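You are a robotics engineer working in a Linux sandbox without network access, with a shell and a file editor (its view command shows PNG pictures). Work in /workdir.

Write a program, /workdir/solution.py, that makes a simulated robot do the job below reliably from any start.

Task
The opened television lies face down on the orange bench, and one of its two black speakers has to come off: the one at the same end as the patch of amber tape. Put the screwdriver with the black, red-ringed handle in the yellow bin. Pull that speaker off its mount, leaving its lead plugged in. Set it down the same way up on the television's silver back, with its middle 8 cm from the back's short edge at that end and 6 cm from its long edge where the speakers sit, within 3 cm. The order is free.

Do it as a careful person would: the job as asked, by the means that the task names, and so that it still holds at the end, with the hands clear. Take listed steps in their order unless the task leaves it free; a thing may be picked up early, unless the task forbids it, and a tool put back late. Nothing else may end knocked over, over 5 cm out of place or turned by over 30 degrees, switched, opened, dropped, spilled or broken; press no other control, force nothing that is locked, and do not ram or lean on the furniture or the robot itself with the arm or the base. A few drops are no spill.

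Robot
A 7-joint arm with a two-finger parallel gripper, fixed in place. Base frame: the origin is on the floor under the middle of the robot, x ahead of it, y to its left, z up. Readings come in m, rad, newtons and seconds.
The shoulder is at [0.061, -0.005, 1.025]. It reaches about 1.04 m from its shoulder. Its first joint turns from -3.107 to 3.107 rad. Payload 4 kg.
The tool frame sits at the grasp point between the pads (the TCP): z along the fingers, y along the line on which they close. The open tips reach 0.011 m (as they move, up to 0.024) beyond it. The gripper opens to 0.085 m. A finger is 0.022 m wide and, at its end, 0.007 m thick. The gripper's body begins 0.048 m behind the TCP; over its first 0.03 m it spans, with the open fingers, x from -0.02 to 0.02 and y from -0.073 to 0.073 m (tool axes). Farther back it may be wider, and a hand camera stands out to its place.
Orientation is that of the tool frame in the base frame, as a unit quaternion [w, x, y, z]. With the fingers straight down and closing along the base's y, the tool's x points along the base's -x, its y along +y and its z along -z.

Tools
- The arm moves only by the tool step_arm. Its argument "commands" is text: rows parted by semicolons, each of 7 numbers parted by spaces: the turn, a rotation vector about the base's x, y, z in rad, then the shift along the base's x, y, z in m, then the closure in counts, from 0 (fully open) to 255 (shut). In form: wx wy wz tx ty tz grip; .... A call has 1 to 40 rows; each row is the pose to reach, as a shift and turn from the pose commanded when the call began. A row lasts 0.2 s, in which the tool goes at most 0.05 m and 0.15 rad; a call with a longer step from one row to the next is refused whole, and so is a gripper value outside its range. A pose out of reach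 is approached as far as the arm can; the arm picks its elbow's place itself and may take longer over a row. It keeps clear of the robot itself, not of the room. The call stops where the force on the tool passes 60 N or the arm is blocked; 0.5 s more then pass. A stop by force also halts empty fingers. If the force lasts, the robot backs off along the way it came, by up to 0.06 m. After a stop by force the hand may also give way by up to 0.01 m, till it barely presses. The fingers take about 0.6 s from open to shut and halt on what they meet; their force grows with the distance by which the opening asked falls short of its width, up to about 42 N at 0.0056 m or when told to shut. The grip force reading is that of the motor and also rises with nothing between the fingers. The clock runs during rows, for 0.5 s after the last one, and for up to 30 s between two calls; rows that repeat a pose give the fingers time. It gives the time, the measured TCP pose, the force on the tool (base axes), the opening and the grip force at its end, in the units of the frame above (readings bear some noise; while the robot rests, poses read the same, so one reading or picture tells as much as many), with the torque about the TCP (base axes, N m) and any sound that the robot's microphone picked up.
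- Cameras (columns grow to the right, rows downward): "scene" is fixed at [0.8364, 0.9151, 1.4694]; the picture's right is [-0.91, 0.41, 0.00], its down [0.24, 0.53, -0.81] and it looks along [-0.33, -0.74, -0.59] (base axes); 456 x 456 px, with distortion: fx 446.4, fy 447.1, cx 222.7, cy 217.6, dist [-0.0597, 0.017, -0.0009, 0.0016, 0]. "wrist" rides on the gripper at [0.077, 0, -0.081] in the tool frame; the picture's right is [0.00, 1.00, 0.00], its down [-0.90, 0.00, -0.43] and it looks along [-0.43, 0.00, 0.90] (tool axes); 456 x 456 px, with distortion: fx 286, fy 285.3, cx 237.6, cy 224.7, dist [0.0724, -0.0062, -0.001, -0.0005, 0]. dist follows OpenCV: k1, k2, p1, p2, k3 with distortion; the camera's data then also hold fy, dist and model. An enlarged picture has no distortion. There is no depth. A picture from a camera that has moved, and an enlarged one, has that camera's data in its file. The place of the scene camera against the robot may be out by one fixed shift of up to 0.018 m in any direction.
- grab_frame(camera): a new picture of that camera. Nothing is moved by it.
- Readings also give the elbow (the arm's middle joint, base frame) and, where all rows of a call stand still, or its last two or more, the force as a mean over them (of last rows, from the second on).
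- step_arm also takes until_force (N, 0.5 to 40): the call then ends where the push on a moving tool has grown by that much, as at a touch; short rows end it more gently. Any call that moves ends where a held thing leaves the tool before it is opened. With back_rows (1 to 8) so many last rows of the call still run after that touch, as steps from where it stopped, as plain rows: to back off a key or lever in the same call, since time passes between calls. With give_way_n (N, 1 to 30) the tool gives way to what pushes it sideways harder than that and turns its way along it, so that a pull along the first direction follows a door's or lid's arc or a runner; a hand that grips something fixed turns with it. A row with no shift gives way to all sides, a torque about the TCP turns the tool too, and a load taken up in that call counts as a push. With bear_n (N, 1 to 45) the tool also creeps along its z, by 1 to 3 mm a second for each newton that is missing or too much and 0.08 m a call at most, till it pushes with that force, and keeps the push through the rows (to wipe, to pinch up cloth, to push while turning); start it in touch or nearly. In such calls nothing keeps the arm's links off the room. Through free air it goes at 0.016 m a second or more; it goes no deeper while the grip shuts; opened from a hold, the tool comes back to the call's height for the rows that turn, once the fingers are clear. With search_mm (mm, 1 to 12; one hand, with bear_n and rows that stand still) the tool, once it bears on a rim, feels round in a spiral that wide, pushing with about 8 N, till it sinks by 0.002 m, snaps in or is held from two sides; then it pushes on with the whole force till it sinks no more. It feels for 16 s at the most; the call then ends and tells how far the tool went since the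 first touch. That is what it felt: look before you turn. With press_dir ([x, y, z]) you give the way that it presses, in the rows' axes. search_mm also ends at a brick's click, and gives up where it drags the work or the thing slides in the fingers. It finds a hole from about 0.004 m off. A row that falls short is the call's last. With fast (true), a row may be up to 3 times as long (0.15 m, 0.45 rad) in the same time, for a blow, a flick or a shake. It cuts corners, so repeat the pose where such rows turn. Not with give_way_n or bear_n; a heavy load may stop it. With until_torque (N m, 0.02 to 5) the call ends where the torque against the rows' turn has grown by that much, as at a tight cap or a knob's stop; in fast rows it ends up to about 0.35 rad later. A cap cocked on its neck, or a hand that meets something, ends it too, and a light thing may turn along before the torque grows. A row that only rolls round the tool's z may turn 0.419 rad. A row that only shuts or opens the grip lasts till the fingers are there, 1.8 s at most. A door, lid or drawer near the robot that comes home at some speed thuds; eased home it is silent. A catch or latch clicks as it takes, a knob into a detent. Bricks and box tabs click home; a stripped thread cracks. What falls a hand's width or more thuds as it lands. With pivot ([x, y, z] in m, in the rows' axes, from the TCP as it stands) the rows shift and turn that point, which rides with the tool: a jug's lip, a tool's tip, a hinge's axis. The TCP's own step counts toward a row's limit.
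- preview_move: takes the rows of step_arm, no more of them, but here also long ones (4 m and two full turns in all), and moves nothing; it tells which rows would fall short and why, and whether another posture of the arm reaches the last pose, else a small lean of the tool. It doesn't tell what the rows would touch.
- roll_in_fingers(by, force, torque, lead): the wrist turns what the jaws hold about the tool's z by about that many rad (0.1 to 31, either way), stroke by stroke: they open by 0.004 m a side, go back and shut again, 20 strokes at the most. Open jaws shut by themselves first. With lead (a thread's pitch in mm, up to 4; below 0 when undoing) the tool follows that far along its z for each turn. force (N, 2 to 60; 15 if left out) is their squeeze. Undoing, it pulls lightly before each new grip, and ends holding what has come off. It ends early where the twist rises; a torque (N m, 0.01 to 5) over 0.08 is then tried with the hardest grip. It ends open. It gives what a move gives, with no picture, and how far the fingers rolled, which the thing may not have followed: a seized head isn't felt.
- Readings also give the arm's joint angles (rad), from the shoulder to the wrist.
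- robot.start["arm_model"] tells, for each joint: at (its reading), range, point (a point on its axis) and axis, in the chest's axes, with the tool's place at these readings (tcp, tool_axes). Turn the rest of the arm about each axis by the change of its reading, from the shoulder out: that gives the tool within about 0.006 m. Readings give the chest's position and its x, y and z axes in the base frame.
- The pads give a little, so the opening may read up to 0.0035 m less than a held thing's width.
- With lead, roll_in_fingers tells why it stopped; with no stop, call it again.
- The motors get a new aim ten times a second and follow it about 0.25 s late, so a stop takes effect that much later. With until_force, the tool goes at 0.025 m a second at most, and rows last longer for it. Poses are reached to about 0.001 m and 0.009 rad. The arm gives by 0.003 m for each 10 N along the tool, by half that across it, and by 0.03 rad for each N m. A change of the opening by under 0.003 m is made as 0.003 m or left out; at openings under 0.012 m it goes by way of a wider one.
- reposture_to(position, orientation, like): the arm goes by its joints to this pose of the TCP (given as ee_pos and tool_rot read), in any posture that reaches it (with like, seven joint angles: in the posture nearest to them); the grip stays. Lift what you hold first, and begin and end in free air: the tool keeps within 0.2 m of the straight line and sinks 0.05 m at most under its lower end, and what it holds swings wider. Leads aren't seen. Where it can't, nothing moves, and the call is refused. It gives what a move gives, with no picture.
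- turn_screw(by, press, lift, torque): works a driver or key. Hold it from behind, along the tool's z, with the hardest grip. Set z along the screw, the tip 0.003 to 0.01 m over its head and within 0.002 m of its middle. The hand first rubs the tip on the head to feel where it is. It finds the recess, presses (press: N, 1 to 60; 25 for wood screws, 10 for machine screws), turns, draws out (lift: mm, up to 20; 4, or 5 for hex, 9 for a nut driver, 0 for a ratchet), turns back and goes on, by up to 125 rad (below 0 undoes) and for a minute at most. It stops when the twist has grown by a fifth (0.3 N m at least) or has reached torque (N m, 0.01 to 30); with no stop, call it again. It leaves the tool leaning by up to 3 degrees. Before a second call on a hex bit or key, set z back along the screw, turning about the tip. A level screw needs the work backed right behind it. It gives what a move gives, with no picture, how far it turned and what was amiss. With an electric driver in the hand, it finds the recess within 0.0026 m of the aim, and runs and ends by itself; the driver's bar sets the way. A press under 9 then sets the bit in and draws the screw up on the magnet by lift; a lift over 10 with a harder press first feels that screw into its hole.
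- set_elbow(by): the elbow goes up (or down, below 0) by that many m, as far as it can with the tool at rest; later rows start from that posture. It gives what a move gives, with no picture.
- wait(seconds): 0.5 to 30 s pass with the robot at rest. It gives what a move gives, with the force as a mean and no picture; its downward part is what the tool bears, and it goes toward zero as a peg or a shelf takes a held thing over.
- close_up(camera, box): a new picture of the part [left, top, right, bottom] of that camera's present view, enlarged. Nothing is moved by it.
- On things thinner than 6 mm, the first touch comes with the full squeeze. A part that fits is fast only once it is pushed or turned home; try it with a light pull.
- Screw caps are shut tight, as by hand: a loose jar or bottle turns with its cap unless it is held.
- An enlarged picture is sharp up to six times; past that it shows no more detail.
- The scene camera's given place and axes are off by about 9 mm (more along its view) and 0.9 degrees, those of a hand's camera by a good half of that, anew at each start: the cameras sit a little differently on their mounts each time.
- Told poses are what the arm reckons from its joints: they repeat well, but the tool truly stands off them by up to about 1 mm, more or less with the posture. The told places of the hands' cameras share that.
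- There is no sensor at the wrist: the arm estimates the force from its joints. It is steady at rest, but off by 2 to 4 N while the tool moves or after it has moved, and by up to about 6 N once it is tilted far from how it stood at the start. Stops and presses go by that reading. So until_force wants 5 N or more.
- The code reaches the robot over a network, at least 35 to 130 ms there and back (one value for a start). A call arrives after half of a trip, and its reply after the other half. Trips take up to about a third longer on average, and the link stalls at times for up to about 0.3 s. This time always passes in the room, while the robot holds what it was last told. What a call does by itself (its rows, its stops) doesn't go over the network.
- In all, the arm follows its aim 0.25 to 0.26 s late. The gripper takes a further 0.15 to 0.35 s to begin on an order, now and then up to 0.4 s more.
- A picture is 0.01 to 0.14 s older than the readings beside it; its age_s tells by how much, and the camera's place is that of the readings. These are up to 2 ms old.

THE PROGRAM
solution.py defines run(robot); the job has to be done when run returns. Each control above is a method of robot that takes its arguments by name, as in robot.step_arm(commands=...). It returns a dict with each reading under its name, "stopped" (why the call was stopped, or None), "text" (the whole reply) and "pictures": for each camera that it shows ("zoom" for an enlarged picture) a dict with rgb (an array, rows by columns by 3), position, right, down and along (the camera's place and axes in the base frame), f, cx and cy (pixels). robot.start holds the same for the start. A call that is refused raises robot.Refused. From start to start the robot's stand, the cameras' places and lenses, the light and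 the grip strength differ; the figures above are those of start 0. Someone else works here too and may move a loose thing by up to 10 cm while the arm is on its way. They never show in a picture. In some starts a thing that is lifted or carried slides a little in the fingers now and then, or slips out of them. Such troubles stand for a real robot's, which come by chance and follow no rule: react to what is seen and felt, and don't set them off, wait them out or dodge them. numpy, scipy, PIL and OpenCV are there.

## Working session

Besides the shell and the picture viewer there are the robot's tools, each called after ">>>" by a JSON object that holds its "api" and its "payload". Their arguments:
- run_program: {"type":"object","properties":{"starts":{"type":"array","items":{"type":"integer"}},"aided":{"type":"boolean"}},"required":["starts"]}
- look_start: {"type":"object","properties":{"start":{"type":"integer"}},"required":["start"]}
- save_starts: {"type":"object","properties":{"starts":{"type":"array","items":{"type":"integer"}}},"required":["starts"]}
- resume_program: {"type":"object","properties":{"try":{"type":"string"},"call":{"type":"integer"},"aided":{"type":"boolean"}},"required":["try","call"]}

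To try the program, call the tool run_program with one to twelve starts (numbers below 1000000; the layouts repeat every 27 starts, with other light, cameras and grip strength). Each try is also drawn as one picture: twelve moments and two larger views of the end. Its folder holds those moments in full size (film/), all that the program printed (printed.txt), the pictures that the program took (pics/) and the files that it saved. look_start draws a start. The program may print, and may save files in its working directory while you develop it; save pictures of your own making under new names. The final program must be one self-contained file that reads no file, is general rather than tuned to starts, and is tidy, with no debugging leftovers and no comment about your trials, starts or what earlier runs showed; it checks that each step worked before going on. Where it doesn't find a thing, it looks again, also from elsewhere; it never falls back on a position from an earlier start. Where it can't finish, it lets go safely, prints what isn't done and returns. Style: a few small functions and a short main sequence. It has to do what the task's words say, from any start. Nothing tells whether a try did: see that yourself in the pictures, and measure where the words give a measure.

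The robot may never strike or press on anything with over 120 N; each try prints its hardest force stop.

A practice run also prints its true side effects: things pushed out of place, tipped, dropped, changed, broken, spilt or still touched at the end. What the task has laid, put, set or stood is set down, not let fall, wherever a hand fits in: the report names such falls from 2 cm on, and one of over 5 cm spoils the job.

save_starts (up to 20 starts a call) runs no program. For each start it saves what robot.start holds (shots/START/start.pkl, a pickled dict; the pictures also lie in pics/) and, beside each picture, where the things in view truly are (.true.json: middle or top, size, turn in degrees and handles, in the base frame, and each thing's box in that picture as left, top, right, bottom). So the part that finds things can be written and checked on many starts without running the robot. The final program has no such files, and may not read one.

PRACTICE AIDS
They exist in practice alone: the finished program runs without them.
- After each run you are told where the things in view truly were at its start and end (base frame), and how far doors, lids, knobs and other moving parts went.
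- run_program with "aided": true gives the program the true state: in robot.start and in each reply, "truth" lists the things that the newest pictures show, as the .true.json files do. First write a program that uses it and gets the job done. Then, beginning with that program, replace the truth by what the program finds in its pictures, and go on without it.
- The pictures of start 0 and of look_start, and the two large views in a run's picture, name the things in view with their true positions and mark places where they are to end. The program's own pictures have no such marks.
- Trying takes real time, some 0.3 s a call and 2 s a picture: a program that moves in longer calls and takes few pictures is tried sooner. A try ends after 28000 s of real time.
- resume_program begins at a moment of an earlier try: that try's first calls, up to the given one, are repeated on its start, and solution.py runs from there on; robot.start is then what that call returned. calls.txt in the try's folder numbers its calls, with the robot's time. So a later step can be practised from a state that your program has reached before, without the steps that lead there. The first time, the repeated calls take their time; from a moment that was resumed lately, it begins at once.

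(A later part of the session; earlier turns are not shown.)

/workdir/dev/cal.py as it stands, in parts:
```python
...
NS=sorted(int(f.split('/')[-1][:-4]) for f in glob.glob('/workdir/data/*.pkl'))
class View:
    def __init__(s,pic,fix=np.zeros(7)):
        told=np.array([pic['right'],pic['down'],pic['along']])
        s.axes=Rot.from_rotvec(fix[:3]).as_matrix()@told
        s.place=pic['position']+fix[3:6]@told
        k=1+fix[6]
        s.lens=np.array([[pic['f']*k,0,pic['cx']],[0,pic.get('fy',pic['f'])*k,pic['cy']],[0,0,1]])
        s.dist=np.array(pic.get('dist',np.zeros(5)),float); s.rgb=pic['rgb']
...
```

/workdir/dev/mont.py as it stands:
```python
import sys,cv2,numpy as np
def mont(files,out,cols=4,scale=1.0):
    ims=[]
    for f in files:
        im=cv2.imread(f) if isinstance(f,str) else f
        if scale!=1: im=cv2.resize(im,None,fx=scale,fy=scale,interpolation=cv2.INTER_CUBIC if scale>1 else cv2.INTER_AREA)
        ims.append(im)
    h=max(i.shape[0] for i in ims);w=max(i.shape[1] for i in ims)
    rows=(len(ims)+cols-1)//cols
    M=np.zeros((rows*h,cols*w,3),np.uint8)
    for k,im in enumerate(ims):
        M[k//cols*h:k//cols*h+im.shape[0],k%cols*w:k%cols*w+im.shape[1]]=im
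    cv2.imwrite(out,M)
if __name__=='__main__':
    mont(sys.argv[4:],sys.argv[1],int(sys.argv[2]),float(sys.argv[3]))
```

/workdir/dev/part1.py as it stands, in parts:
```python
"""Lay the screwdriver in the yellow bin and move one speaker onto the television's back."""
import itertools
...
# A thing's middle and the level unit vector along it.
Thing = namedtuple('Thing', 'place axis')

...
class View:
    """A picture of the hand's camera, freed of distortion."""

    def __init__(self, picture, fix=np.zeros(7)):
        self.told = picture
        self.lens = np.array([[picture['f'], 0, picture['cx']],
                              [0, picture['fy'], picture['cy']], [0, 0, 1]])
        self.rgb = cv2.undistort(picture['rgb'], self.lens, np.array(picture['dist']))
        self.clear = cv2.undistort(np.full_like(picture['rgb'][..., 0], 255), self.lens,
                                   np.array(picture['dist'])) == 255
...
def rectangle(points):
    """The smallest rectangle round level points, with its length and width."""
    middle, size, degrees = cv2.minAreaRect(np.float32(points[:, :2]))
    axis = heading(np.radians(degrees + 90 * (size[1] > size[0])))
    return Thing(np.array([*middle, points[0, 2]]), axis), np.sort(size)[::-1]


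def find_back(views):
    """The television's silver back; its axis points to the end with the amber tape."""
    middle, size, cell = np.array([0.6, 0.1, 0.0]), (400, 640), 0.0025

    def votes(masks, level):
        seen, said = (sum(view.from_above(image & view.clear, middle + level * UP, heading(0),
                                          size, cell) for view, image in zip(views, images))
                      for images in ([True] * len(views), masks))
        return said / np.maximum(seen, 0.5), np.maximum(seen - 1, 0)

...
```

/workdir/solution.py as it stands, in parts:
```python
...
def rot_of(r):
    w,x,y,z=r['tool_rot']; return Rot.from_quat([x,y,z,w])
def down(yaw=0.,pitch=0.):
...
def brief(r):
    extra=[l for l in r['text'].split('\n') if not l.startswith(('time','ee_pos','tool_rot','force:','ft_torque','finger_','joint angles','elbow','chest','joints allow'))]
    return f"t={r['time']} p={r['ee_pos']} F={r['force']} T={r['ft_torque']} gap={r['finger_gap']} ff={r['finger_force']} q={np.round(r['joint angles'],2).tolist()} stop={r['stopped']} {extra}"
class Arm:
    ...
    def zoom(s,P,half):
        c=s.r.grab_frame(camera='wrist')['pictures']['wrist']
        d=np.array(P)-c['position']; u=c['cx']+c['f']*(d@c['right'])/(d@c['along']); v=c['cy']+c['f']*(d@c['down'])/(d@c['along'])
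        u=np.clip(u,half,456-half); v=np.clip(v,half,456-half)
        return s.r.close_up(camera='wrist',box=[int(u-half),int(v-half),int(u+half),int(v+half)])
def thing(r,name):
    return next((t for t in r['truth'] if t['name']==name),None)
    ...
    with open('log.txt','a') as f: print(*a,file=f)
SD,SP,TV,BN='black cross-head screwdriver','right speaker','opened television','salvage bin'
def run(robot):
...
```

View /workdir/dev/m0.png

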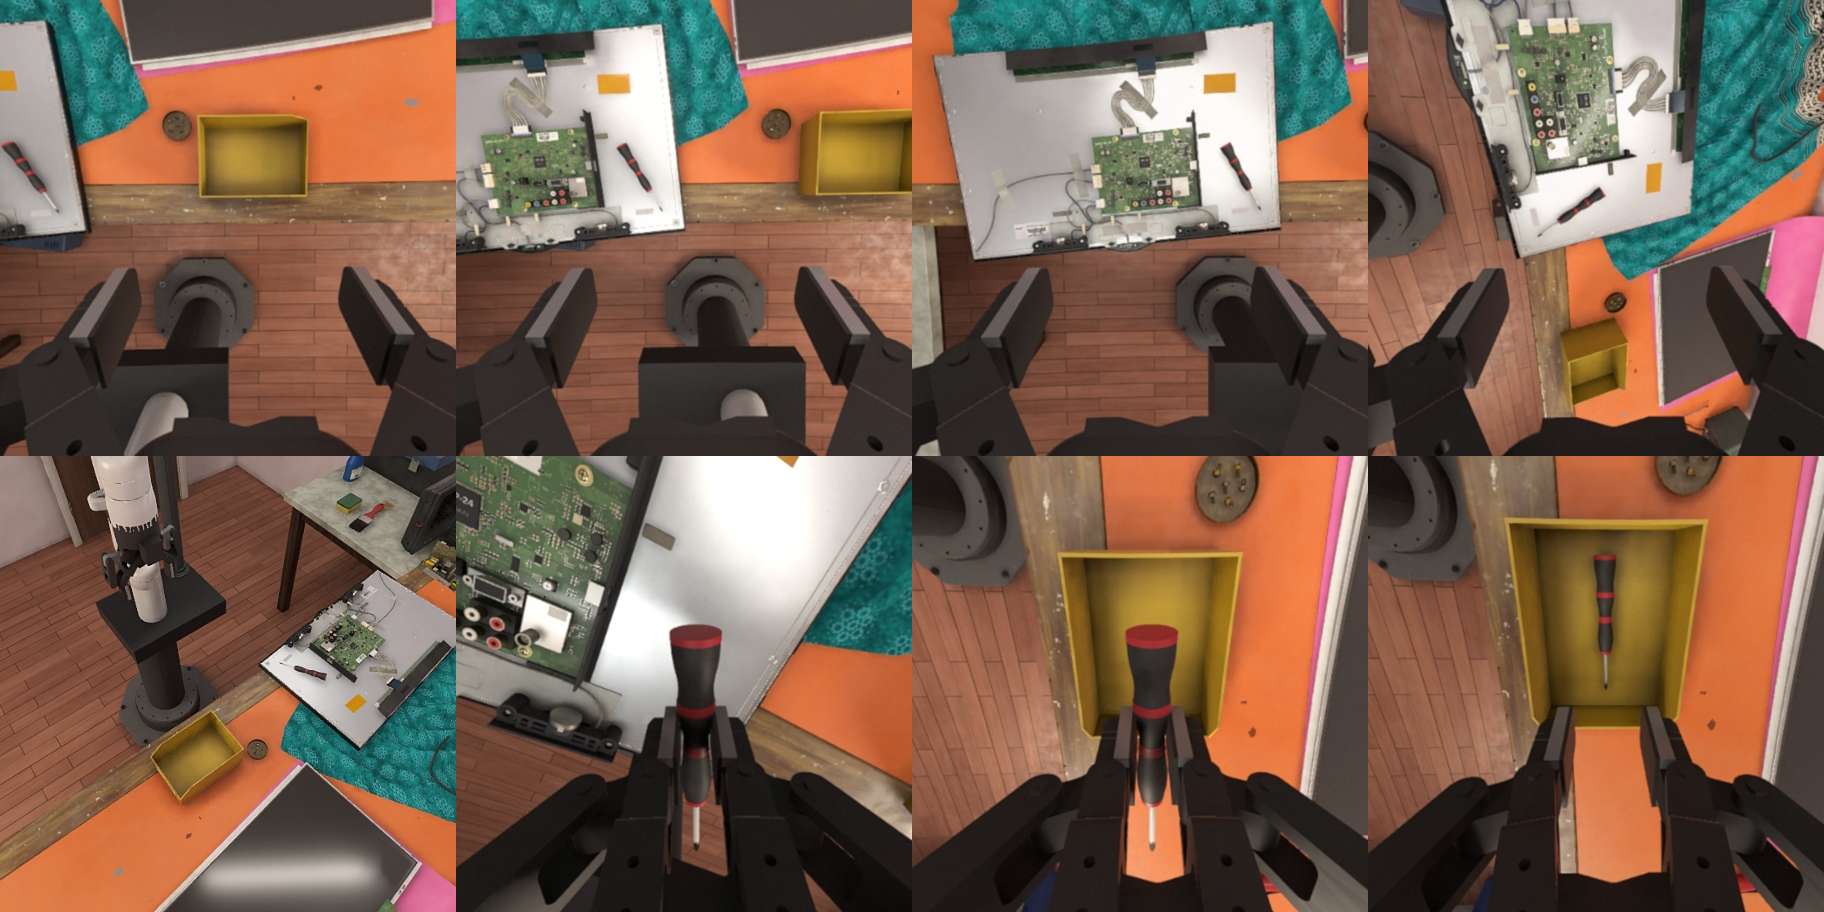

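```bash
cd /workdir && cp solution.py dev/collect.py && cat > dev/main.py <<'E'
"""Lay the screwdriver in the yellow bin and move one speaker onto the television's back."""
import itertools
from collections import namedtuple

import cv2
import numpy as np
from scipy.optimize import least_squares
from scipy.spatial.transform import Rotation

UP = np.array([0.0, 0.0, 1.0])
TRIES = 6

# The things, in m.
BACK_SIZE, TV_THICKNESS = np.array([0.545, 0.336]), 0.018
BIN_SIZE, BIN_HEIGHT = np.array([0.176, 0.124]), 0.075
RINGS = np.array([0.0, 0.0303, 0.053, 0.0855])  # the screwdriver's red rings, from its butt
WAIST, MIDDLE = 0.048, 0.063                    # where it is gripped, and its middle
HANDLE_RADIUS = 0.009
SPEAKER_HEIGHT, POST_CLEARANCE = 0.025, 0.036
GOAL = np.array([0.08, 0.06])                   # from the back's short edge and its long edge

# The hand.
TIPS = 0.024                                    # nearly shut tips, beyond the TCP
CAMERA = 0.077                                  # the camera, behind the TCP along the heading
CLEAR_ROWS = 265                                # the fingers stay below this row of its picture
NARROW, WIDE, SHUT = 160, 130, 255              # closures

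# Places and headings from which the hand looks over the bench.
SURVEY = [((0.47, -0.15, 1.2), 180), ((0.47, 0.1, 1.2), 180), ((0.47, 0.35, 1.2), 180),
          ((0.47, 0.3, 1.15), 270)]

# A point of a thing and the level unit vector along it.
Thing = namedtuple('Thing', 'place axis')


class Stuck(Exception):
    """A step that cannot be finished."""


def heading(angle):
    return np.array([np.cos(angle), np.sin(angle), 0.0])


def left_of(axis):
    return np.cross(UP, axis)


def apart(a, b):
    """The level distance between two points."""
    return np.linalg.norm((a - b)[:2])


def at_level(place, level):
    return np.array([place[0], place[1], level])


# ---------------------------------------------------------------- seeing

class View:
    """A picture of the hand's camera, freed of distortion."""

    def __init__(self, picture, fix):
        self.told = picture
        self.lens = np.array([[picture['f'], 0, picture['cx']],
                              [0, picture['fy'], picture['cy']], [0, 0, 1]])
        dist = np.array(picture['dist'])
        self.rgb = cv2.undistort(picture['rgb'], self.lens, dist)
        self.clear = cv2.undistort(np.ones(self.rgb.shape[:2]), self.lens, dist) > 0.99
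        self.clear[CLEAR_ROWS:] = False
        self.smooth = cv2.GaussianBlur(self.rgb.astype(np.float32) / 255, (0, 0), 0.7)
        self.hue, self.sat, self.val = cv2.split(cv2.cvtColor(self.smooth, cv2.COLOR_RGB2HSV))
        self.correct(fix)

    def correct(self, fix):
        """Allow for the camera's error: a turn and a shift on its mount, a share of its focus."""
        axes = np.array([self.told['right'], self.told['down'], self.told['along']])
        self.place = self.told['position'] + fix[3:6] @ axes
        self.project = (self.lens @ np.diag([1, 1, 1 - fix[6]])
                        @ Rotation.from_rotvec(fix[:3]).as_matrix() @ axes)

    def pixels(self, points):
        seen = (points - self.place) @ self.project.T
        return seen[:, :2] / seen[:, 2:]

    def rays(self, pixels):
        rays = np.c_[pixels, np.ones(len(pixels))] @ np.linalg.inv(self.project).T
        return rays / np.linalg.norm(rays, axis=1, keepdims=True)

    def on_level(self, pixels, level):
        rays = self.rays(pixels)
        return self.place + rays * (level - self.place[2]) / rays[:, 2:]

    def from_above(self, image, middle, axis, size, cell):
        """Lay an image of this view on a level map whose columns count along axis."""
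        steps = cell * np.array([axis, left_of(axis)])
        corner = middle - (np.array(size) - 1) / 2 @ steps
        warp = self.project @ np.c_[steps.T, corner - self.place]
        return cv2.warpPerspective(image.astype(np.float32), warp, size,
                                   flags=cv2.INTER_LINEAR | cv2.WARP_INVERSE_MAP)

    def silver(self):
        return (self.sat < 0.22) & (self.val > 0.42)

    def yellow(self):
        return (self.hue > 31) & (self.hue < 60) & (self.sat > 0.48) & (self.val > 0.12)


def calibrate(views):
    """The camera's error that makes rays from several views to the same spots meet best."""
    sift = cv2.SIFT_create(contrastThreshold=0.015, enable_precise_upscale=True)
    spots = [(view, *sift.detectAndCompute(view.rgb, np.uint8(view.clear))) for view in views]
    pairs = []
    for (a, at_a, looks_a), (b, at_b, looks_b) in itertools.combinations(spots, 2):
        near = cv2.BFMatcher().knnMatch(looks_a, looks_b, k=2) if min(len(at_a), len(at_b)) > 1 else []
        same = [m for m, n in near if m.distance < 0.75 * n.distance]
        if same:
            pairs.append((a, [at_a[m.queryIdx].pt for m in same],
                          b, [at_b[m.trainIdx].pt for m in same]))
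    usual = np.array([0.005] * 3 + [0.003] * 3 + [0.005])

    def misfit(shares, tolerance):
        for view in views:
            view.correct(shares * usual)
        misses = [shares]
        for a, in_a, b, in_b in pairs:
            ray_a, ray_b, base = a.rays(in_a), b.rays(in_b), b.place - a.place
            normal_a, normal_b = np.cross(base, ray_a), np.cross(base, ray_b)
            angle = (normal_a * ray_b).sum(1) / np.linalg.norm(np.c_[normal_a, normal_b], axis=1)
            misses.append(np.tanh(angle / tolerance))
        return np.concatenate(misses)

    shares = np.zeros(7)
    for tolerance in (0.02, 0.006, 0.003):
        shares = least_squares(misfit, shares, args=(tolerance,)).x
    return shares * usual


def outlines(mask, thinnest=1):
    """The outlines of a mask's patches, the largest first; thinner parts are left out."""
    mask = cv2.morphologyEx(np.uint8(mask), cv2.MORPH_OPEN, np.ones((thinnest, thinnest)))
    found, _ = cv2.findContours(mask, cv2.RETR_EXTERNAL, cv2.CHAIN_APPROX_NONE)
    return [line[:, 0] for line in sorted(found, key=cv2.contourArea, reverse=True)]


def rectangle(points):
    """The smallest rectangle round level points, with its length and width."""
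    middle, size, degrees = cv2.minAreaRect(np.float32(points[:, :2]))
    axis = heading(np.radians(degrees + 90 * (size[1] > size[0])))
    return Thing(at_level(middle, points[0, 2]), axis), np.sort(size)[::-1]


def find_back(views):
    """The television's silver back; its axis points to the end with the amber tape."""
    middle, size, cell = np.array([0.6, 0.1, 0.0]), (400, 640), 0.0025

    def votes(masks, level):
        seen, said = (sum(view.from_above(image & view.clear, at_level(middle, level), heading(0),
                                          size, cell) for view, image in zip(views, images))
                      for images in ([True] * len(views), masks))
        return said / np.maximum(seen, 0.5), np.maximum(seen - 1, 0)

    def discord(level):
        share, weight = votes(silver, level)
        return 1 - (weight * share ** 2).sum() / ((weight * share).sum() + 1)

    silver = [view.silver() for view in views]
    level = min(np.arange(0.6, 1.0, 0.02), key=discord)
    level = min(level + np.arange(-0.016, 0.017, 0.002), key=discord)
    amber = votes([view.yellow() for view in views], level)[0] > 0.4
    for outline in outlines((votes(silver, level)[0] > 0.5) | amber, 3)[:3]:
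        cells = np.c_[outline - (np.array(size) - 1) / 2, np.zeros(len(outline))]
        back, extent = rectangle(at_level(middle, level) + cell * cells)
        tape = outlines(amber & cv2.fillPoly(np.zeros(amber.shape, np.uint8), [outline], 1))
        if np.abs(extent - BACK_SIZE).max() < 0.025 and tape and cv2.contourArea(tape[0]) > 50:
            to_tape = tape[0].mean(0) - cv2.minAreaRect(outline)[0]
            return Thing(back.place, back.axis * np.sign(to_tape @ back.axis[:2]))
    return None


def find_bin(view, rim):
    """The middle of the bin's rim. One end is low, so it is measured from the nearer end."""
    for outline in outlines(view.yellow(), 7)[:1]:
        box, (length, width) = rectangle(view.on_level(outline, rim))
        whole = outline.min() > 8 and outline[:, 0].max() < view.rgb.shape[1] - 9
        if whole and abs(width - BIN_SIZE[1]) < 0.015 and abs(length - BIN_SIZE[0]) < 0.04:
            near = box.axis * np.sign((view.place - box.place) @ box.axis)
            return Thing(box.place + near * (length - BIN_SIZE[0]) / 2, box.axis)
    return None


def find_screwdriver(view):
    """Four red rings in a row with black between: the handle's waist, the axis to the tip."""
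    red, green, blue = cv2.split(view.smooth)
    redness = (red + blue - 2 * green - np.abs(green - blue)) / (red + 0.24)
    patches = outlines((redness > 0.2) & ((view.hue < 9) | (view.hue > 335)))[:40]
    rings = np.array([patch.mean(0) for patch in patches])
    best, least = None, 0.04
    for butt, front in itertools.combinations(rings, 2):        # the butt's ring is the larger
        ends = view.on_level([butt, front], view.place[2] - 1) - view.place
        depth = RINGS[-1] / apart(*ends)
        if not 0.08 < depth < 0.6:
            continue
        axis = (ends[1] - ends[0]) / apart(*ends)
        line = view.place + depth * ends[0] + np.outer(RINGS, axis)
        misses = np.linalg.norm(view.pixels(line)[:, None] - rings, axis=2).min(1)
        error = misses.max() / np.linalg.norm(butt - front)
        columns, rows = np.int32(view.pixels((line[1:] + line[:-1]) / 2)).T
        if error < least and view.val[rows, columns].max() < 0.42:
            best, least = Thing(line[0] + WAIST * axis, axis), error
    return best


def speaker_pattern():
    """Weights for an upright speaker from above, by mm: black frame, pale tag and ground."""
    x, y = np.abs(np.arange(-52, 53)), np.arange(-15, 16)[:, None]
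    grommets = np.hypot(x - 37.5, y - 1.7) < 7.3
    frame = (x <= 47) & (y < -6) | (x <= 43) & (y < -3) | (x <= 31) & (y <= 6) | grommets
    parts = [(-3, frame & (y > -10) & (x > 3)), (-1, frame & (y > 3) & (x > 12)),
             (3, ~frame & (y > -8)), (1, (x <= 1) & (y > 3) & (y < 8))]
    return np.float32(sum(weight * part / part.sum() for weight, part in parts) / 8)


def find_speaker(view, top):
    """The middle of the top of an upright speaker that stands under the camera."""
    pattern, grey = speaker_pattern(), view.sat < 0.4
    split, _ = cv2.threshold(np.uint8(255 * view.val[grey & view.clear]), 0, 1, cv2.THRESH_OTSU)
    paleness = np.clip((255 * view.val / (split + 1) - 0.7) / 0.12, -1, 1) * grey

    def match(angle, middle, size):
        axis = heading(angle)
        scores = cv2.matchTemplate(view.from_above(paleness, middle, axis, size, 0.001), pattern,
                                   cv2.TM_CCORR)
        _, score, _, cell = cv2.minMaxLoc(scores)
        x, y = 0.001 * (cell - (np.array(scores.shape[::-1]) - 1) / 2)
        return score, angle, middle + x * axis + y * left_of(axis)

    _, angle, place = max(match(angle, at_level(view.place, top), (305, 231))
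                          for angle in np.radians(np.arange(0, 360, 3)))
    score, angle, place = max(match(angle + turn, place, (115, 43))
                              for turn in np.radians(np.arange(-3, 3.1, 0.5)))
    return Thing(place, heading(angle)) if score > 0.73 else None


# ---------------------------------------------------------------- moving

def facing(yaw, lean=0):
    """The fingers down, with the hand's heading and its lean away from the robot in degrees."""
    return Rotation.from_euler('yzy', [180, yaw, -lean], degrees=True)


def along(axis):
    """The fingers down and closing across an axis, with the wrist well within its range."""
    return facing(135 + (np.degrees(np.arctan2(axis[1], axis[0])) - 135) % 180)


def forward(turn):
    """The hand's heading: the level way from its camera to its fingers."""
    return turn.apply([-1, 0, 0])


class Arm:
    def __init__(self, robot):
        self.robot, self.state = robot, robot.start
        self.closure, self.turn = 0, facing(180)
        self.fix = np.zeros(7)      # the camera's error
        self.free = 1.0             # from this level up, the hand passes over everything

    @property
    def place(self):
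        return np.array(self.state['ee_pos'])

    def holds(self):
        return self.closure == SHUT and self.state['finger_gap'] > 0.008

    def look(self):
        return View(self.robot.grab_frame(camera='wrist')['pictures']['wrist'], self.fix)

    def unwind(self, place):
        """Take up a posture that leaves the wrist free to turn either way."""
        bearing = np.arctan2(place[1], place[0])
        self.state = self.robot.reposture_to(
            position=list(place), orientation=np.roll(self.turn.as_quat(), 1).tolist(),
            like=[bearing, 0.3, 0, 1.4, 0, 1.4, -bearing])

    def rows(self, steps, **guard):
        text = ';'.join(' '.join(f'{v:.5f}' for v in step) + f' {self.closure}' for step in steps)
        self.state = self.robot.step_arm(commands=text, **guard)

    def grip(self, closure):
        self.closure = closure
        self.rows(np.zeros((2, 6)))

    def move(self, place, step=0.04, **guard):
        """Go straight to a place, turning as self.turn says; False if the move was stopped."""
        spin = (self.turn * Rotation.from_quat(np.roll(self.state['tool_rot'], -1)).inv()).as_rotvec()
        shift = place - self.place
        count = min(39, 1 + int(max(np.linalg.norm(shift) / step, np.linalg.norm(spin) / 0.13)))
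        self.rows(np.outer(np.r_[1:count + 1, count] / count, np.r_[spin, shift]), **guard)
        return not self.state['stopped']

    def feel(self, place):
        """Creep to a place; True if a light touch ended the move."""
        return not self.move(place, step=0.003, until_force=7)

    def rise(self):
        if self.place[2] < self.free - 0.005:
            self.move(at_level(self.place, self.free), step=0.02)

    def travel(self, place, turn):
        """Go to a pose over the things; False if what the hand holds is lost on the way."""
        held = self.holds()
        self.rise()
        if self.holds() == held:
            self.turn = turn
            if not self.move(at_level(place, max(place[2], self.free))) and self.holds() == held:
                raise Stuck('the arm was blocked')
        return self.holds() == held

    def land(self, level, slack):
        """Lower the tips to a touch; True if it came no more than slack above that level."""
        return (self.feel(at_level(self.place, level + TIPS - 0.018))
                and self.place[2] < level + TIPS + slack)

    def release(self, closure):
        self.grip(closure)
        self.rise()

    def let_go(self):
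        """Set down what the hand holds, and draw back."""
        if self.holds():
            self.feel(self.place - 0.3 * UP)
        self.release(WIDE)


# ---------------------------------------------------------------- the job

def survey(arm):
    """Look over the bench; give the television's back and the views."""
    views = [View(arm.state['pictures']['wrist'], arm.fix)]
    arm.unwind(SURVEY[0][0])
    for shift in np.array([(0, 0, 0), (0.08, 0.1, 0.04), (0, -0.3, 0.04)]):
        for place, yaw in SURVEY:
            arm.travel(place + shift, facing(yaw, lean=20))
            views.append(arm.look())
        arm.fix = calibrate(views)
        for view in views:
            view.correct(arm.fix)
        back = find_back(views)
        if back:
            return back, views
    raise Stuck('the television was not found')


def seek(arm, name, find, guess, height, ahead=0.0):
    """Hover over a thing until it is seen where it is expected, looking wider where it is not.

    Gives None if what the hand holds is lost meanwhile.
    """
    grid = 0.12 * np.array(list(itertools.product(range(-2, 4), range(-3, 4), [1])))
    wider = iter(sorted(grid, key=np.linalg.norm))
    offset = np.zeros(3)
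    for _ in range(len(grid)):
        turn = along(guess.axis)
        if not arm.travel(guess.place + offset + height * UP + ahead * forward(turn), turn):
            return None
        seen = find(arm.look())
        if not seen:
            offset = next(wider)
        elif apart(seen.place, guess.place) < 0.012 and abs(seen.axis @ guess.axis) > 0.98:
            return seen
        else:
            guess, offset = seen, np.zeros(3)
    raise Stuck(f'the {name} was not found')


def pick(arm, thing, ground, closure, widths):
    """Feel down on both sides of a thing and shut on it; True if the grip is as it should be."""
    arm.grip(closure)
    arm.travel(thing.place, along(thing.axis))
    arm.move(at_level(thing.place, ground + TIPS + 0.04), step=0.02)
    if arm.land(ground, 0.014):
        arm.move(arm.place + 0.0025 * UP)
        arm.grip(SHUT)
        if widths[0] < arm.state['finger_gap'] < widths[1]:
            return True
    arm.release(closure)
    return False


def lies_in(driver, box):
    """Whether the screwdriver's middle lies within the bin's walls and under its rim."""
    offset = driver.place + (MIDDLE - WAIST) * driver.axis - box.place
    within = np.abs([offset @ box.axis, offset @ left_of(box.axis)]) < BIN_SIZE / 2 - 0.005
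    return within.all() and offset[2] < -0.02


def lay_in_bin(arm, seek_bin, box):
    """Carry the screwdriver over the bin, and open once it lies on the bin's floor."""
    for _ in range(TRIES):
        box = seek_bin(box)
        if not box:
            return
        held = find_screwdriver(arm.look())
        middle = held.place + (MIDDLE - WAIST) * held.axis if held else arm.place
        overhang = (middle - arm.place) @ forward(arm.turn)
        turn = along(box.axis)
        if not arm.travel(box.place - overhang * forward(turn), turn):
            return
        if arm.land(box.place[2] - BIN_HEIGHT, 0.018) or not arm.holds():
            return
    raise Stuck('the screwdriver does not go down into the bin')


def stow_screwdriver(arm, back, views):
    rim = back.place[2] - TV_THICKNESS + BIN_HEIGHT
    arm.free = rim + TIPS + 0.03

    def seek_bin(guess):
        return seek(arm, 'bin', lambda view: find_bin(view, rim), guess, 0.085)

    box = next(filter(None, (find_bin(view, rim) for view in views[1:])), back)
    driver = next(filter(None, map(find_screwdriver, views[1:])), back)
    for _ in range(TRIES):
        if box is back or apart(driver.place, box.place) < 0.15:
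            box = seek_bin(box)
        driver = seek(arm, 'screwdriver', find_screwdriver, driver, 0.1)
        if lies_in(driver, box):
            return
        if pick(arm, driver, driver.place[2] - HANDLE_RADIUS, NARROW, (0.010, 0.021)):
            lay_in_bin(arm, seek_bin, box)
            driver = Thing(at_level(arm.place, driver.place[2]), forward(arm.turn))
            arm.release(NARROW)
    raise Stuck('the screwdriver could not be carried')


def on_back(back, side, distances):
    """The point at these distances from the taped short edge and from the long edge at side."""
    to_end, to_side = BACK_SIZE / 2 - distances
    return back.place + to_end * back.axis + side * to_side * left_of(back.axis)


def pull_off(arm):
    """Draw the gripped speaker straight up; True if it hangs free over its posts."""
    seat, load = arm.place, arm.state['force'][2]
    for lift in (0.016, POST_CLEARANCE):
        arm.move(seat + lift * UP, step=0.002, until_force=40)
        if not arm.holds():
            return False
        if abs(arm.state['force'][2] - load) > 8:
            arm.move(seat, step=0.004)
            return False
    return True


def set_down(arm, back, side):
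    """Stand the held speaker on the back, keeping its end clear of the board's frame."""
    level = arm.place[2]
    for clearance in (0.007, 0.012, 0.017):
        arm.move(at_level(arm.place, level), step=0.01)
        snagged = arm.feel(at_level(on_back(back, side, GOAL - (clearance, 0)), level))
        if not arm.holds() or not snagged and arm.land(back.place[2], 0.02):
            return
        level += 0.01
    raise Stuck('the speaker does not go down on the back')


def move_speaker(arm, back):
    top = back.place[2] + SPEAKER_HEIGHT

    def find(view):
        seen = find_speaker(view, top)
        return seen if seen and (seen.place - back.place) @ back.axis > 0 else None

    def seek_speaker(place, axis):
        return seek(arm, 'speaker', find, Thing(at_level(place, top), axis), 0.14, CAMERA)

    nearer = -np.sign(back.place @ left_of(back.axis))
    speaker = seek_speaker(on_back(back, nearer, (BACK_SIZE[0] / 4, 0.02)), back.axis)
    side = np.sign((speaker.place - back.place) @ left_of(back.axis))
    for _ in range(TRIES):
        if pick(arm, speaker, back.place[2], WIDE, (0.018, 0.027)):
            if pull_off(arm):
                set_down(arm, back, side)
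            arm.release(WIDE)
        speaker = seek_speaker(arm.place, speaker.axis)
        if apart(speaker.place, on_back(back, side, GOAL)) < 0.022:
            return
    raise Stuck('the speaker could not be moved')


def run(robot):
    arm = Arm(robot)
    to_do = ['the screwdriver into the bin', 'the speaker onto the back']
    try:
        back, views = survey(arm)
        stow_screwdriver(arm, back, views)
        to_do.pop(0)
        move_speaker(arm, back)
        print('Done: the screwdriver lies in the bin and the speaker stands on the back.')
    except (Stuck, robot.Refused) as reason:
        arm.let_go()
        print(f'Not done: {" and ".join(to_do)}; {reason}.')
E
cat > dev/tail.py <<'E'


# ---- development log
_run = run
def log(*a):
    with open('log.txt', 'a') as f: print(*a, file=f)
def _wrap(name):
    f = globals()[name]
    def g(*a, **k):
        r = f(*a, **k)
        log('  ', name, (np.round(r.place, 4), round(float(np.degrees(np.arctan2(r.axis[1], r.axis[0]))), 1)) if isinstance(r, Thing) else r)
        return r
    globals()[name] = g
for _n in ('find_back', 'find_bin', 'find_screwdriver', 'find_speaker', 'pick', 'pull_off', 'lies_in', 'on_back'): _wrap(_n)
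class _Spy:
    def __init__(s, r): s.r = r; s.n = 0
    def __getattr__(s, k):
        v = getattr(s.r, k)
        if k not in ('step_arm', 'reposture_to', 'grab_frame'): return v
        def g(**kw):
            r = v(**kw); s.n += 1
            if k == 'grab_frame': log(s.n, 'look')
            else:
                extra = [l for l in r['text'].split('\n') if not l.startswith(('time', 'ee_pos', 'tool_rot', 'force:', 'ft_torque', 'finger_', 'joint angles', 'elbow', 'chest', 'joints allow'))]
                log(s.n, f"t={r['time']} p={r['ee_pos']} F={r['force']} gap={r['finger_gap']} q7={r['joint angles'][6]}", 'UF' * ('until_force' in kw), extra or '')
            return r
        return g
def run(robot):
    _run(_Spy(robot))
E
cat dev/main.py dev/tail.py > solution.py
cat > dev/t2.py <<'E'
import sys,time,io,contextlib; sys.path.insert(0,'/workdir/dev')
from cal import load,NS,pickle
from main import *
FIX=pickle.load(open('dev/fix.pkl','rb'))
for n in NS:
    D=load(n); o=[]
    for k in ('s1','s2','s3','s4','sd0','sd1','sdheld','bin','inbin'):
        s=find_screwdriver(View(D[k][1],FIX[n])); t=D[k][4]['black cross-head screwdriver']
        o.append('None' if s is None else '%s %.0f'%(np.round((s.place+0.015*s.axis-t['centre'])*1e3).astype(int),np.degrees(np.arctan2(s.axis[1],s.axis[0]))-t['yaw']))
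    print(n,*o,sep='|')
for n in NS:
    D=load(n); print(n,end=' ')
    for k in ('start','s1','s2','s3','s4','bin','inbin'):
        s=find_bin(View(D[k][1],FIX[n]),0.857); t=D['s1'][4]['salvage bin']
        print('None' if s is None else '%s %.0f'%(np.round((s.place-t['centre'])[:2]*1e3).astype(int),np.degrees(np.arctan2(s.axis[1],s.axis[0]))),end=' | ')
    print()
print(facing(180,20).as_matrix().round(2), forward(facing(270)), facing(0).as_quat())
E
python3 dev/t2.py
```

```text
10|[ 4 -4  8] 1|[ 5  2 -4] -0|None|[  7  -2 -11] -2|[ 2  2 -3] 0|[ 1  1 -3] 1|[ 2  1 -1] 0|[3 2 0] 2|[ 2  1 -7] 0
11|[ 5 -2  7] 2|[ 4  3 -8] 2|[  3  -3 -12] -0|[ 4 -3 -8] -1|[3 1 2] 0|[2 0 3] 0|[ 2 -1  1] -0|None|None
12|None|[ 2  2 -1] 1|[  2  -3 -11] -1|[ 3 -1 -4] -2|[2 1 3] 1|[0 1 2] 0|[2 1 4] -1|[2 2 5] 1|[ 0  0 -1] -0
13|[ 2 -2  6] 1|[ 1  1 -4] -0|[-1 -4 -9] -2|[ 1 -3 -5] -2|[ 1 -1  2] 0|[ 0 -1  1] 0|[1 0 4] -1|[3 0 4] 2|[ 0 -1 -2] 0
14|[ 2 -5 16] 2|[3 1 0] 1|[ 2 -6 -9] -1|[ 3 -3 -2] -2|[3 0 8] 0|[ 2 -1  8] 0|[ 3  0 11] 0|[ 3  0 10] 1|[ 2 -1  5] 0
17|[ 3 -5  9] 2|[ 3  3 -8] 1|[  2  -1 -10] -2|[  4  -1 -10] -2|[ 1  1 -2] 1|[-1  1 -2] 0|[0 1 1] 0|[1 1 0] 2|[ 0  0 -4] -0
19|[ 2 -3  7] 1|[ 3  3 -8] -1|[  2  -4 -17] -1|[  3  -3 -10] -3|[1 2 0] 1|[0 2 0] 0|[0 2 3] 0|[2 2 3] 1|[-1  1 -3] 0
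20|None|[3 0 0] 0|[  5  -5 -13] -3|[ 5 -3 -6] -2|[3 0 0] 0|[ 1 -1  1] 0|[2 0 3] -1|[1 1 3] 1|[ 1  0 -3] -0
24|[ 3 -6 10] 1|[ 3  0 -3] -0|[ 3 -5 -8] -1|[ 4 -5 -5] -2|[ 3 -2  3] 0|[ 1 -2  3] 0|[ 1 -1  5] -1|[ 1 -1  5] -1|[ 0 -2 -1] -1
25|[36 14 18] 182|[39 19  8] 178|None|[ 4 -1  0] -3|[4 1 6] 1|[ 2 -1  5] 0|[3 0 8] -0|[2 1 7] 0|[2 0 2] -0
29|[ 2 -5  7] 2|[ 2  1 -8] 1|[  1  -5 -15] -3|[  4  -5 -12] -2|[ 0  0 -1] 0|[-1 -2 -1] 0|[-1 -1  2] 0|[1 0 1] 2|[-1 -1 -4] 0
10 None | [-3  2] 90 | None | None | None | [1 4] 90 | [1 1] 90 | 
11 None | [1 0] 90 | None | None | [-1 84] 90 | [2 3] 90 | [4 0] 90 | 
12 None | [-2  0] 90 | None | None | [-6 84] 90 | [0 2] 90 | [0 1] 90 | 
13 [-10  11] 90 | [-2 -1] 90 | None | None | None | [0 2] 90 | [ 0 -1] 90 | 
14 None | [-1 -1] 90 | None | None | None | [1 1] 90 | [1 0] 90 | 
17 None | [-5  1] 90 | None | None | [-8 87] 90 | [-1  2] 90 | [-1  1] 90 | 
19 None | [-5  0] 90 | None | None | None | [-1  3] 90 | [-1  1] 90 | 
20 None | [-6  0] 90 | None | None | None | [0 2] 90 | [0 0] 90 | 
24 None | [-3 -3] 90 | None | None | None | [ 0 -1] 90 | [ 0 -2] 90 | 
25 None | [-2 -2] 90 | None | None | None | [1 1] 89 | [1 0] 90 | 
29 None | [-4  0] 89 | None | None | [-8 83] 90 | [-1  0] 90 | [-1 -1] 90 | 
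[[ 0.94 -0.    0.34]
 [-0.   -1.    0.  ]
 [ 0.34 -0.   -0.94]] [-2.22044605e-16 -1.00000000e+00  1.22464680e-16] [0.000000e+00 1.000000e+00 0.000000e+00 6.123234e-17]
```

>>> {"api": "run_program", "payload": {"starts": [30]}}

```text
start 30: the program ran to its end; ended at 90 s after 46 calls; force stops 0; side effects: none; picture: runs/010_start30/film.png
truly, at the start (base frame, m): black cross-head screwdriver middle [0.487, 0.136, 0.807], turned -150.0 degrees; salvage bin middle [0.52, -0.23, 0.817], turned 0.0 degrees; opened television middle [0.54, 0.353, 0.801], turned -85.0 degrees; right speaker middle [0.401, 0.207, 0.813], turned -85.0 degrees; tin lid middle [0.582, -0.097, 0.784], turned -90.0 degrees
truly, at the end (base frame, m): black cross-head screwdriver middle [0.521, -0.231, 0.79], turned -90.0 degrees; salvage bin middle [0.52, -0.23, 0.817], turned 0.0 degrees; opened television middle [0.541, 0.353, 0.801], turned -85.0 degrees; right speaker middle [0.447, 0.141, 0.812], turned -86.0 degrees; right speaker lead middle [0.446, 0.274, 0.809]; spare screw middle [0.574, -0.087, 0.786], turned 5.0 degrees; spare screw middle [0.589, -0.088, 0.786], turned -15.0 degrees; spare screw middle [0.581, -0.098, 0.786], turned -25.0 degrees; tin lid middle [0.582, -0.097, 0.784], turned -90.0 degrees; amber tape middle [0.644, 0.179, 0.8], its own corners [[0.628, 0.205, 0.8], [0.63, 0.152, 0.8], [0.66, 0.153, 0.8], [0.658, 0.206, 0.8]], 100% lying open; main board middle [0.511, 0.303, 0.812], turned 168.0 degrees; spare screw middle [0.595, -0.097, 0.786], turned 25.0 degrees; spare screw middle [0.586, -0.108, 0.786], turned 45.0 degrees; tape on the bracket middle [0.401, 0.342, 0.801], its own corners [[0.388, 0.381, 0.801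], [0.396, 0.302, 0.801], [0.414, 0.303, 0.801], [0.406, 0.383, 0.801]], 100% lying open; key and sensor board middle [0.369, 0.336, 0.795], turned -85.0 degrees; ribbon strand middle [0.613, 0.317, 0.802]
Done: the screwdriver lies in the bin and the speaker stands on the back.
```

View /workdir/runs/010_start30/film.png

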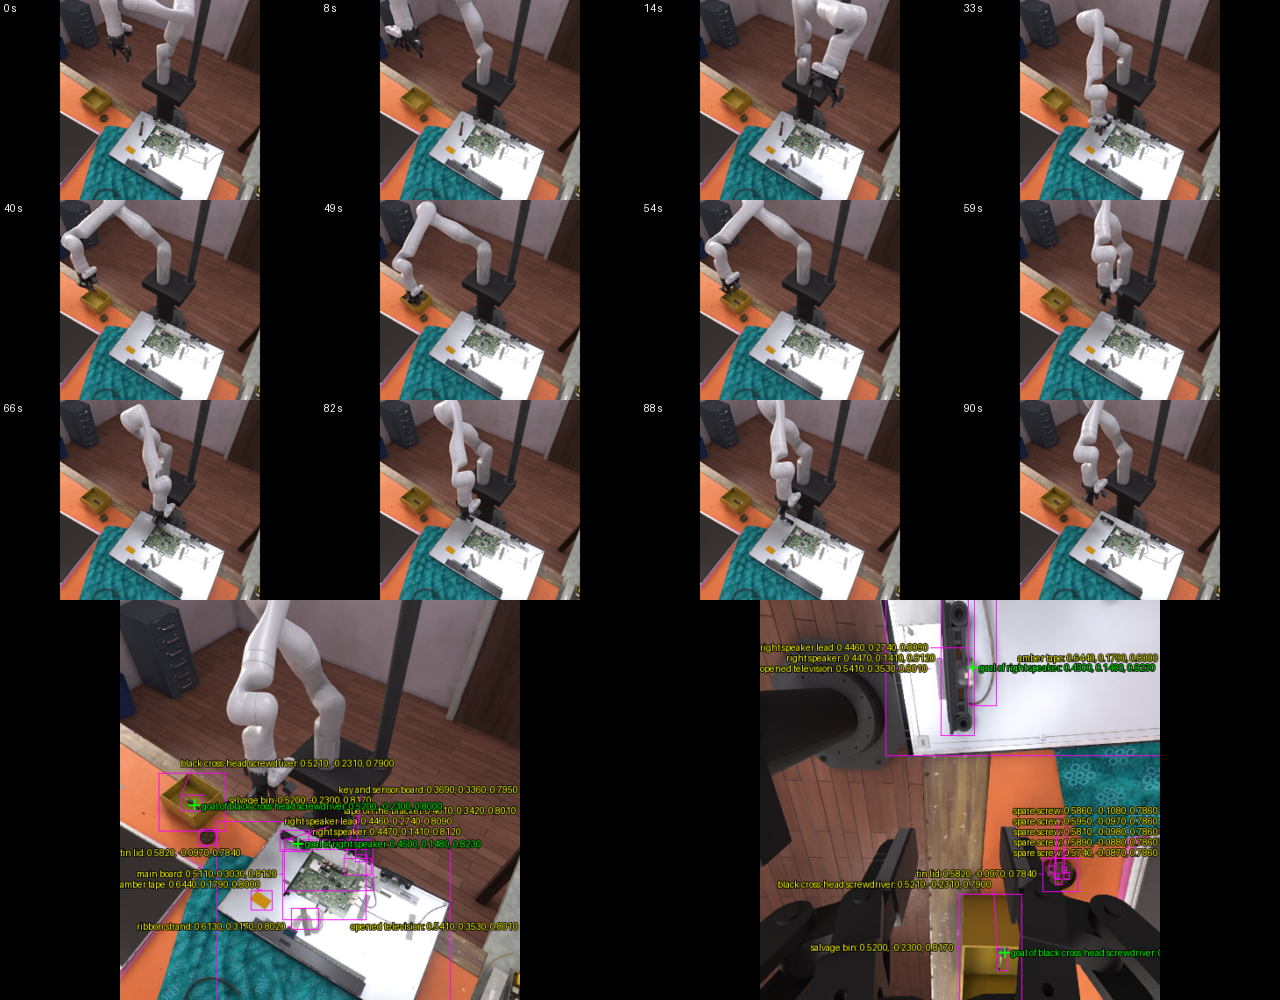

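```bash
cd /workdir && cut -c1-200 runs/010_start30/log.txt
```

```text
1 t=8.2 p=[0.4696, -0.1503, 1.1997] F=[-1.1, -0.8, 2.0] gap=0.085 q7=0.356  
2 t=9.6 p=[0.4707, -0.1496, 1.2003] F=[-0.4, 0.2, -0.3] gap=0.085 q7=0.456  
3 look
4 t=12.1 p=[0.4693, 0.101, 1.1999] F=[0.4, -0.9, -0.7] gap=0.085 q7=-0.33  
5 look
6 t=14.4 p=[0.47, 0.3492, 1.1998] F=[-0.7, -1.2, 0.2] gap=0.085 q7=-0.953  
7 look
8 t=18.0 p=[0.4706, 0.2998, 1.1503] F=[-0.5, -0.2, -1.1] gap=0.085 q7=0.555  
9 look
   find_back (array([0.5363, 0.3503, 0.802 ]), -84.5)
   find_bin (array([ 0.5196, -0.2311,  0.859 ]), 90.1)
   find_screwdriver (array([0.5036, 0.1425, 0.81  ]), -148.4)
10 t=24.1 p=[0.5037, 0.1424, 0.9127] F=[-0.9, -0.4, 0.1] gap=0.085 q7=-0.054  
11 look
   find_screwdriver (array([0.5014, 0.1428, 0.8089]), -149.5)
   lies_in False
12 t=26.1 p=[0.5036, 0.1426, 0.9129] F=[-0.8, -0.3, -0.1] gap=0.032 q7=-0.054  ['mean force: [-0.85, -0.37, 0.0]']
13 t=27.1 p=[0.5017, 0.1426, 0.9127] F=[0.4, -0.5, -0.1] gap=0.032 q7=-0.072  
14 t=28.5 p=[0.5006, 0.143, 0.8642] F=[-0.1, -0.6, 0.1] gap=0.032 q7=-0.138  
15 t=32.5 p=[0.5012, 0.1432, 0.8225] F=[-0.9, 0.2, 1.1] gap=0.032 q7=-0.162 UF ["stopped in row 17: the force on the tool changed by as much as was asked; the commanded pose now lies on the row's line
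16 t=33.5 p=[0.5007, 0.1425, 0.8245] F=[-0.2, 0.2, -0.7] gap=0.032 q7=-0.152  
17 t=34.9 p=[0.5008, 0.1425, 0.8245] F=[-0.2, 0.2, -0.7] gap=0.014 q7=-0.152  ['mean force: [-0.17, 0.17, -0.6]']
   pick True
18 t=36.7 p=[0.501, 0.1429, 0.9133] F=[0.3, 0.1, -2.0] gap=0.014 q7=-0.08  
19 t=39.5 p=[0.5196, -0.2318, 0.9435] F=[-1.1, -1.5, -0.9] gap=0.0133 q7=1.628  
20 look
   find_bin (array([ 0.5208, -0.2307,  0.859 ]), 89.8)
21 look
   find_screwdriver (array([ 0.5224, -0.2296,  0.9306]), -88.9)
22 t=40.8 p=[0.5202, -0.2169, 0.9132] F=[-0.2, -2.1, 0.0] gap=0.0133 q7=1.578  
23 t=48.6 p=[0.521, -0.2175, 0.8083] F=[0.4, -0.8, 1.1] gap=0.0133 q7=1.484 UF ["stopped in row 36: the force on the tool changed by as much as was asked; the commanded pose now lies on the row's line
24 t=50.0 p=[0.521, -0.2176, 0.8083] F=[0.6, -1.1, 0.7] gap=0.032 q7=1.484  ['mean force: [0.57, -1.03, 0.75]']
25 t=52.0 p=[0.5206, -0.2172, 0.9135] F=[-1.1, -1.0, -1.2] gap=0.032 q7=1.58  
26 t=53.0 p=[0.5195, -0.2313, 0.9443] F=[-0.2, 0.6, 0.7] gap=0.032 q7=1.639  
27 look
   find_bin (array([ 0.5208, -0.2307,  0.859 ]), 89.8)
28 t=54.2 p=[0.521, -0.2174, 0.9124] F=[0.1, -1.3, 0.9] gap=0.032 q7=1.585  
29 look
   find_screwdriver (array([ 0.5224, -0.2175,  0.7904]), -89.5)
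   lies_in True
   on_back [0.40200328 0.20054854 0.802     ]
30 t=57.1 p=[0.4094, 0.1237, 0.9676] F=[1.7, -1.3, -1.1] gap=0.032 q7=0.941  
31 look
   find_speaker (array([0.4031, 0.2071, 0.827 ]), -87.0)
32 t=59.2 p=[0.4094, 0.1237, 0.9674] F=[1.4, -1.2, -1.2] gap=0.0421 q7=0.942  ['mean force: [1.51, -1.2, -1.15]']
33 t=60.6 p=[0.4035, 0.2076, 0.9131] F=[-1.1, -1.4, 0.3] gap=0.0421 q7=0.627  
34 t=62.0 p=[0.403, 0.2064, 0.8653] F=[1.2, -0.3, 1.4] gap=0.0421 q7=0.56  
35 t=66.1 p=[0.4035, 0.2062, 0.8237] F=[-1.0, -1.1, 2.8] gap=0.0421 q7=0.471 UF ["stopped in row 18: the force on the tool changed by as much as was asked; the commanded pose now lies on the row's lin
36 t=67.1 p=[0.4033, 0.2065, 0.8258] F=[-0.2, -1.3, -1.1] gap=0.0421 q7=0.489  
37 t=68.7 p=[0.4021, 0.2064, 0.8255] F=[-2.2, -1.7, 0.3] gap=0.023 q7=0.492  ['mean force: [-1.47, -1.46, -0.2]']
   pick True
38 t=71.3 p=[0.402, 0.2066, 0.8412] F=[-3.1, -1.7, -2.9] gap=0.0226 q7=0.508 UF ['heard: pop']
39 t=74.3 p=[0.4033, 0.2066, 0.8614] F=[1.0, -0.2, -1.4] gap=0.0226 q7=0.541 UF 
   pull_off True
40 t=75.3 p=[0.4032, 0.2067, 0.8612] F=[1.0, -0.4, -1.3] gap=0.0226 q7=0.539  
   on_back [0.4478532  0.14140172 0.802     ]
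41 t=81.5 p=[0.4479, 0.1412, 0.8615] F=[-0.2, 0.5, -1.0] gap=0.0226 q7=0.73 UF 
42 t=85.1 p=[0.4485, 0.1414, 0.8256] F=[0.8, -0.9, 1.0] gap=0.0226 q7=0.688 UF ["stopped in row 15: the force on the tool changed by as much as was asked; the commanded pose now lies on the row's line
43 t=86.5 p=[0.4476, 0.1411, 0.8255] F=[1.0, -1.2, 0.6] gap=0.0417 q7=0.689  ['mean force: [0.92, -1.15, 0.66]']
44 t=88.3 p=[0.4473, 0.1413, 0.9131] F=[0.8, 0.0, 0.2] gap=0.0417 q7=0.815  
45 t=89.7 p=[0.4517, 0.0647, 0.9671] F=[0.4, 1.1, -0.7] gap=0.0417 q7=1.082  
46 look
   find_speaker (array([0.448 , 0.1394, 0.827 ]), -86.0)
   on_back [0.4471856  0.14836981 0.802     ]
```

```bash
cd /workdir && ls runs/010_start30/pics | grep png && python3 dev/mont.py dev/m0.png 4 1 $(ls runs/010_start30/pics/*wrist*.png | tail -7)
```

```text
000_scene.png
000_wrist.png
004_wrist.png
006_wrist.png
009_wrist.png
011_wrist.png
014_wrist.png
025_wrist.png
026_wrist.png
033_wrist.png
036_wrist.png
038_wrist.png
058_wrist.png
```

View /workdir/dev/m0.png

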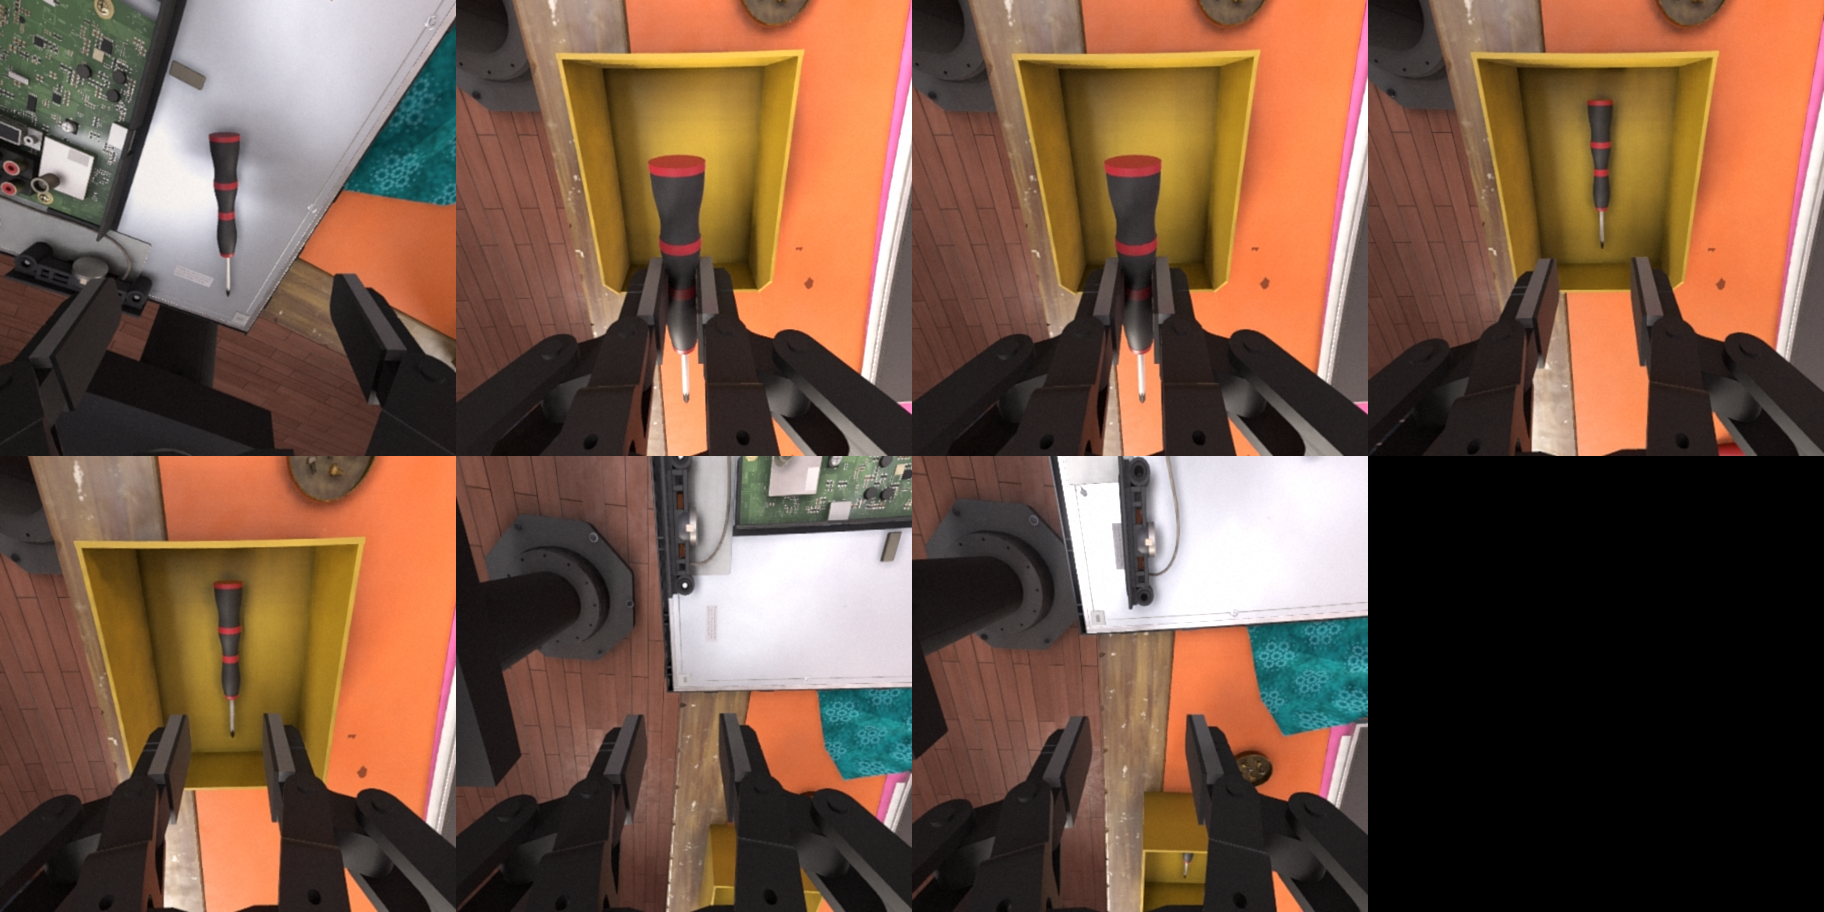

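```bash
cd /workdir && python3 - <<'E'
s=open('dev/main.py').read()
s=s.replace("CAMERA = 0.077                                  # the camera, behind the TCP along the heading\n","")
s=s.replace("Thing(at_level(place, top), axis), 0.14, CAMERA)","Thing(at_level(place, top), axis), 0.14, ahead=0.055)")
open('dev/main.py','w').write(s)
E
cat dev/main.py dev/tail.py > solution.py
```

```text
(no output)
```

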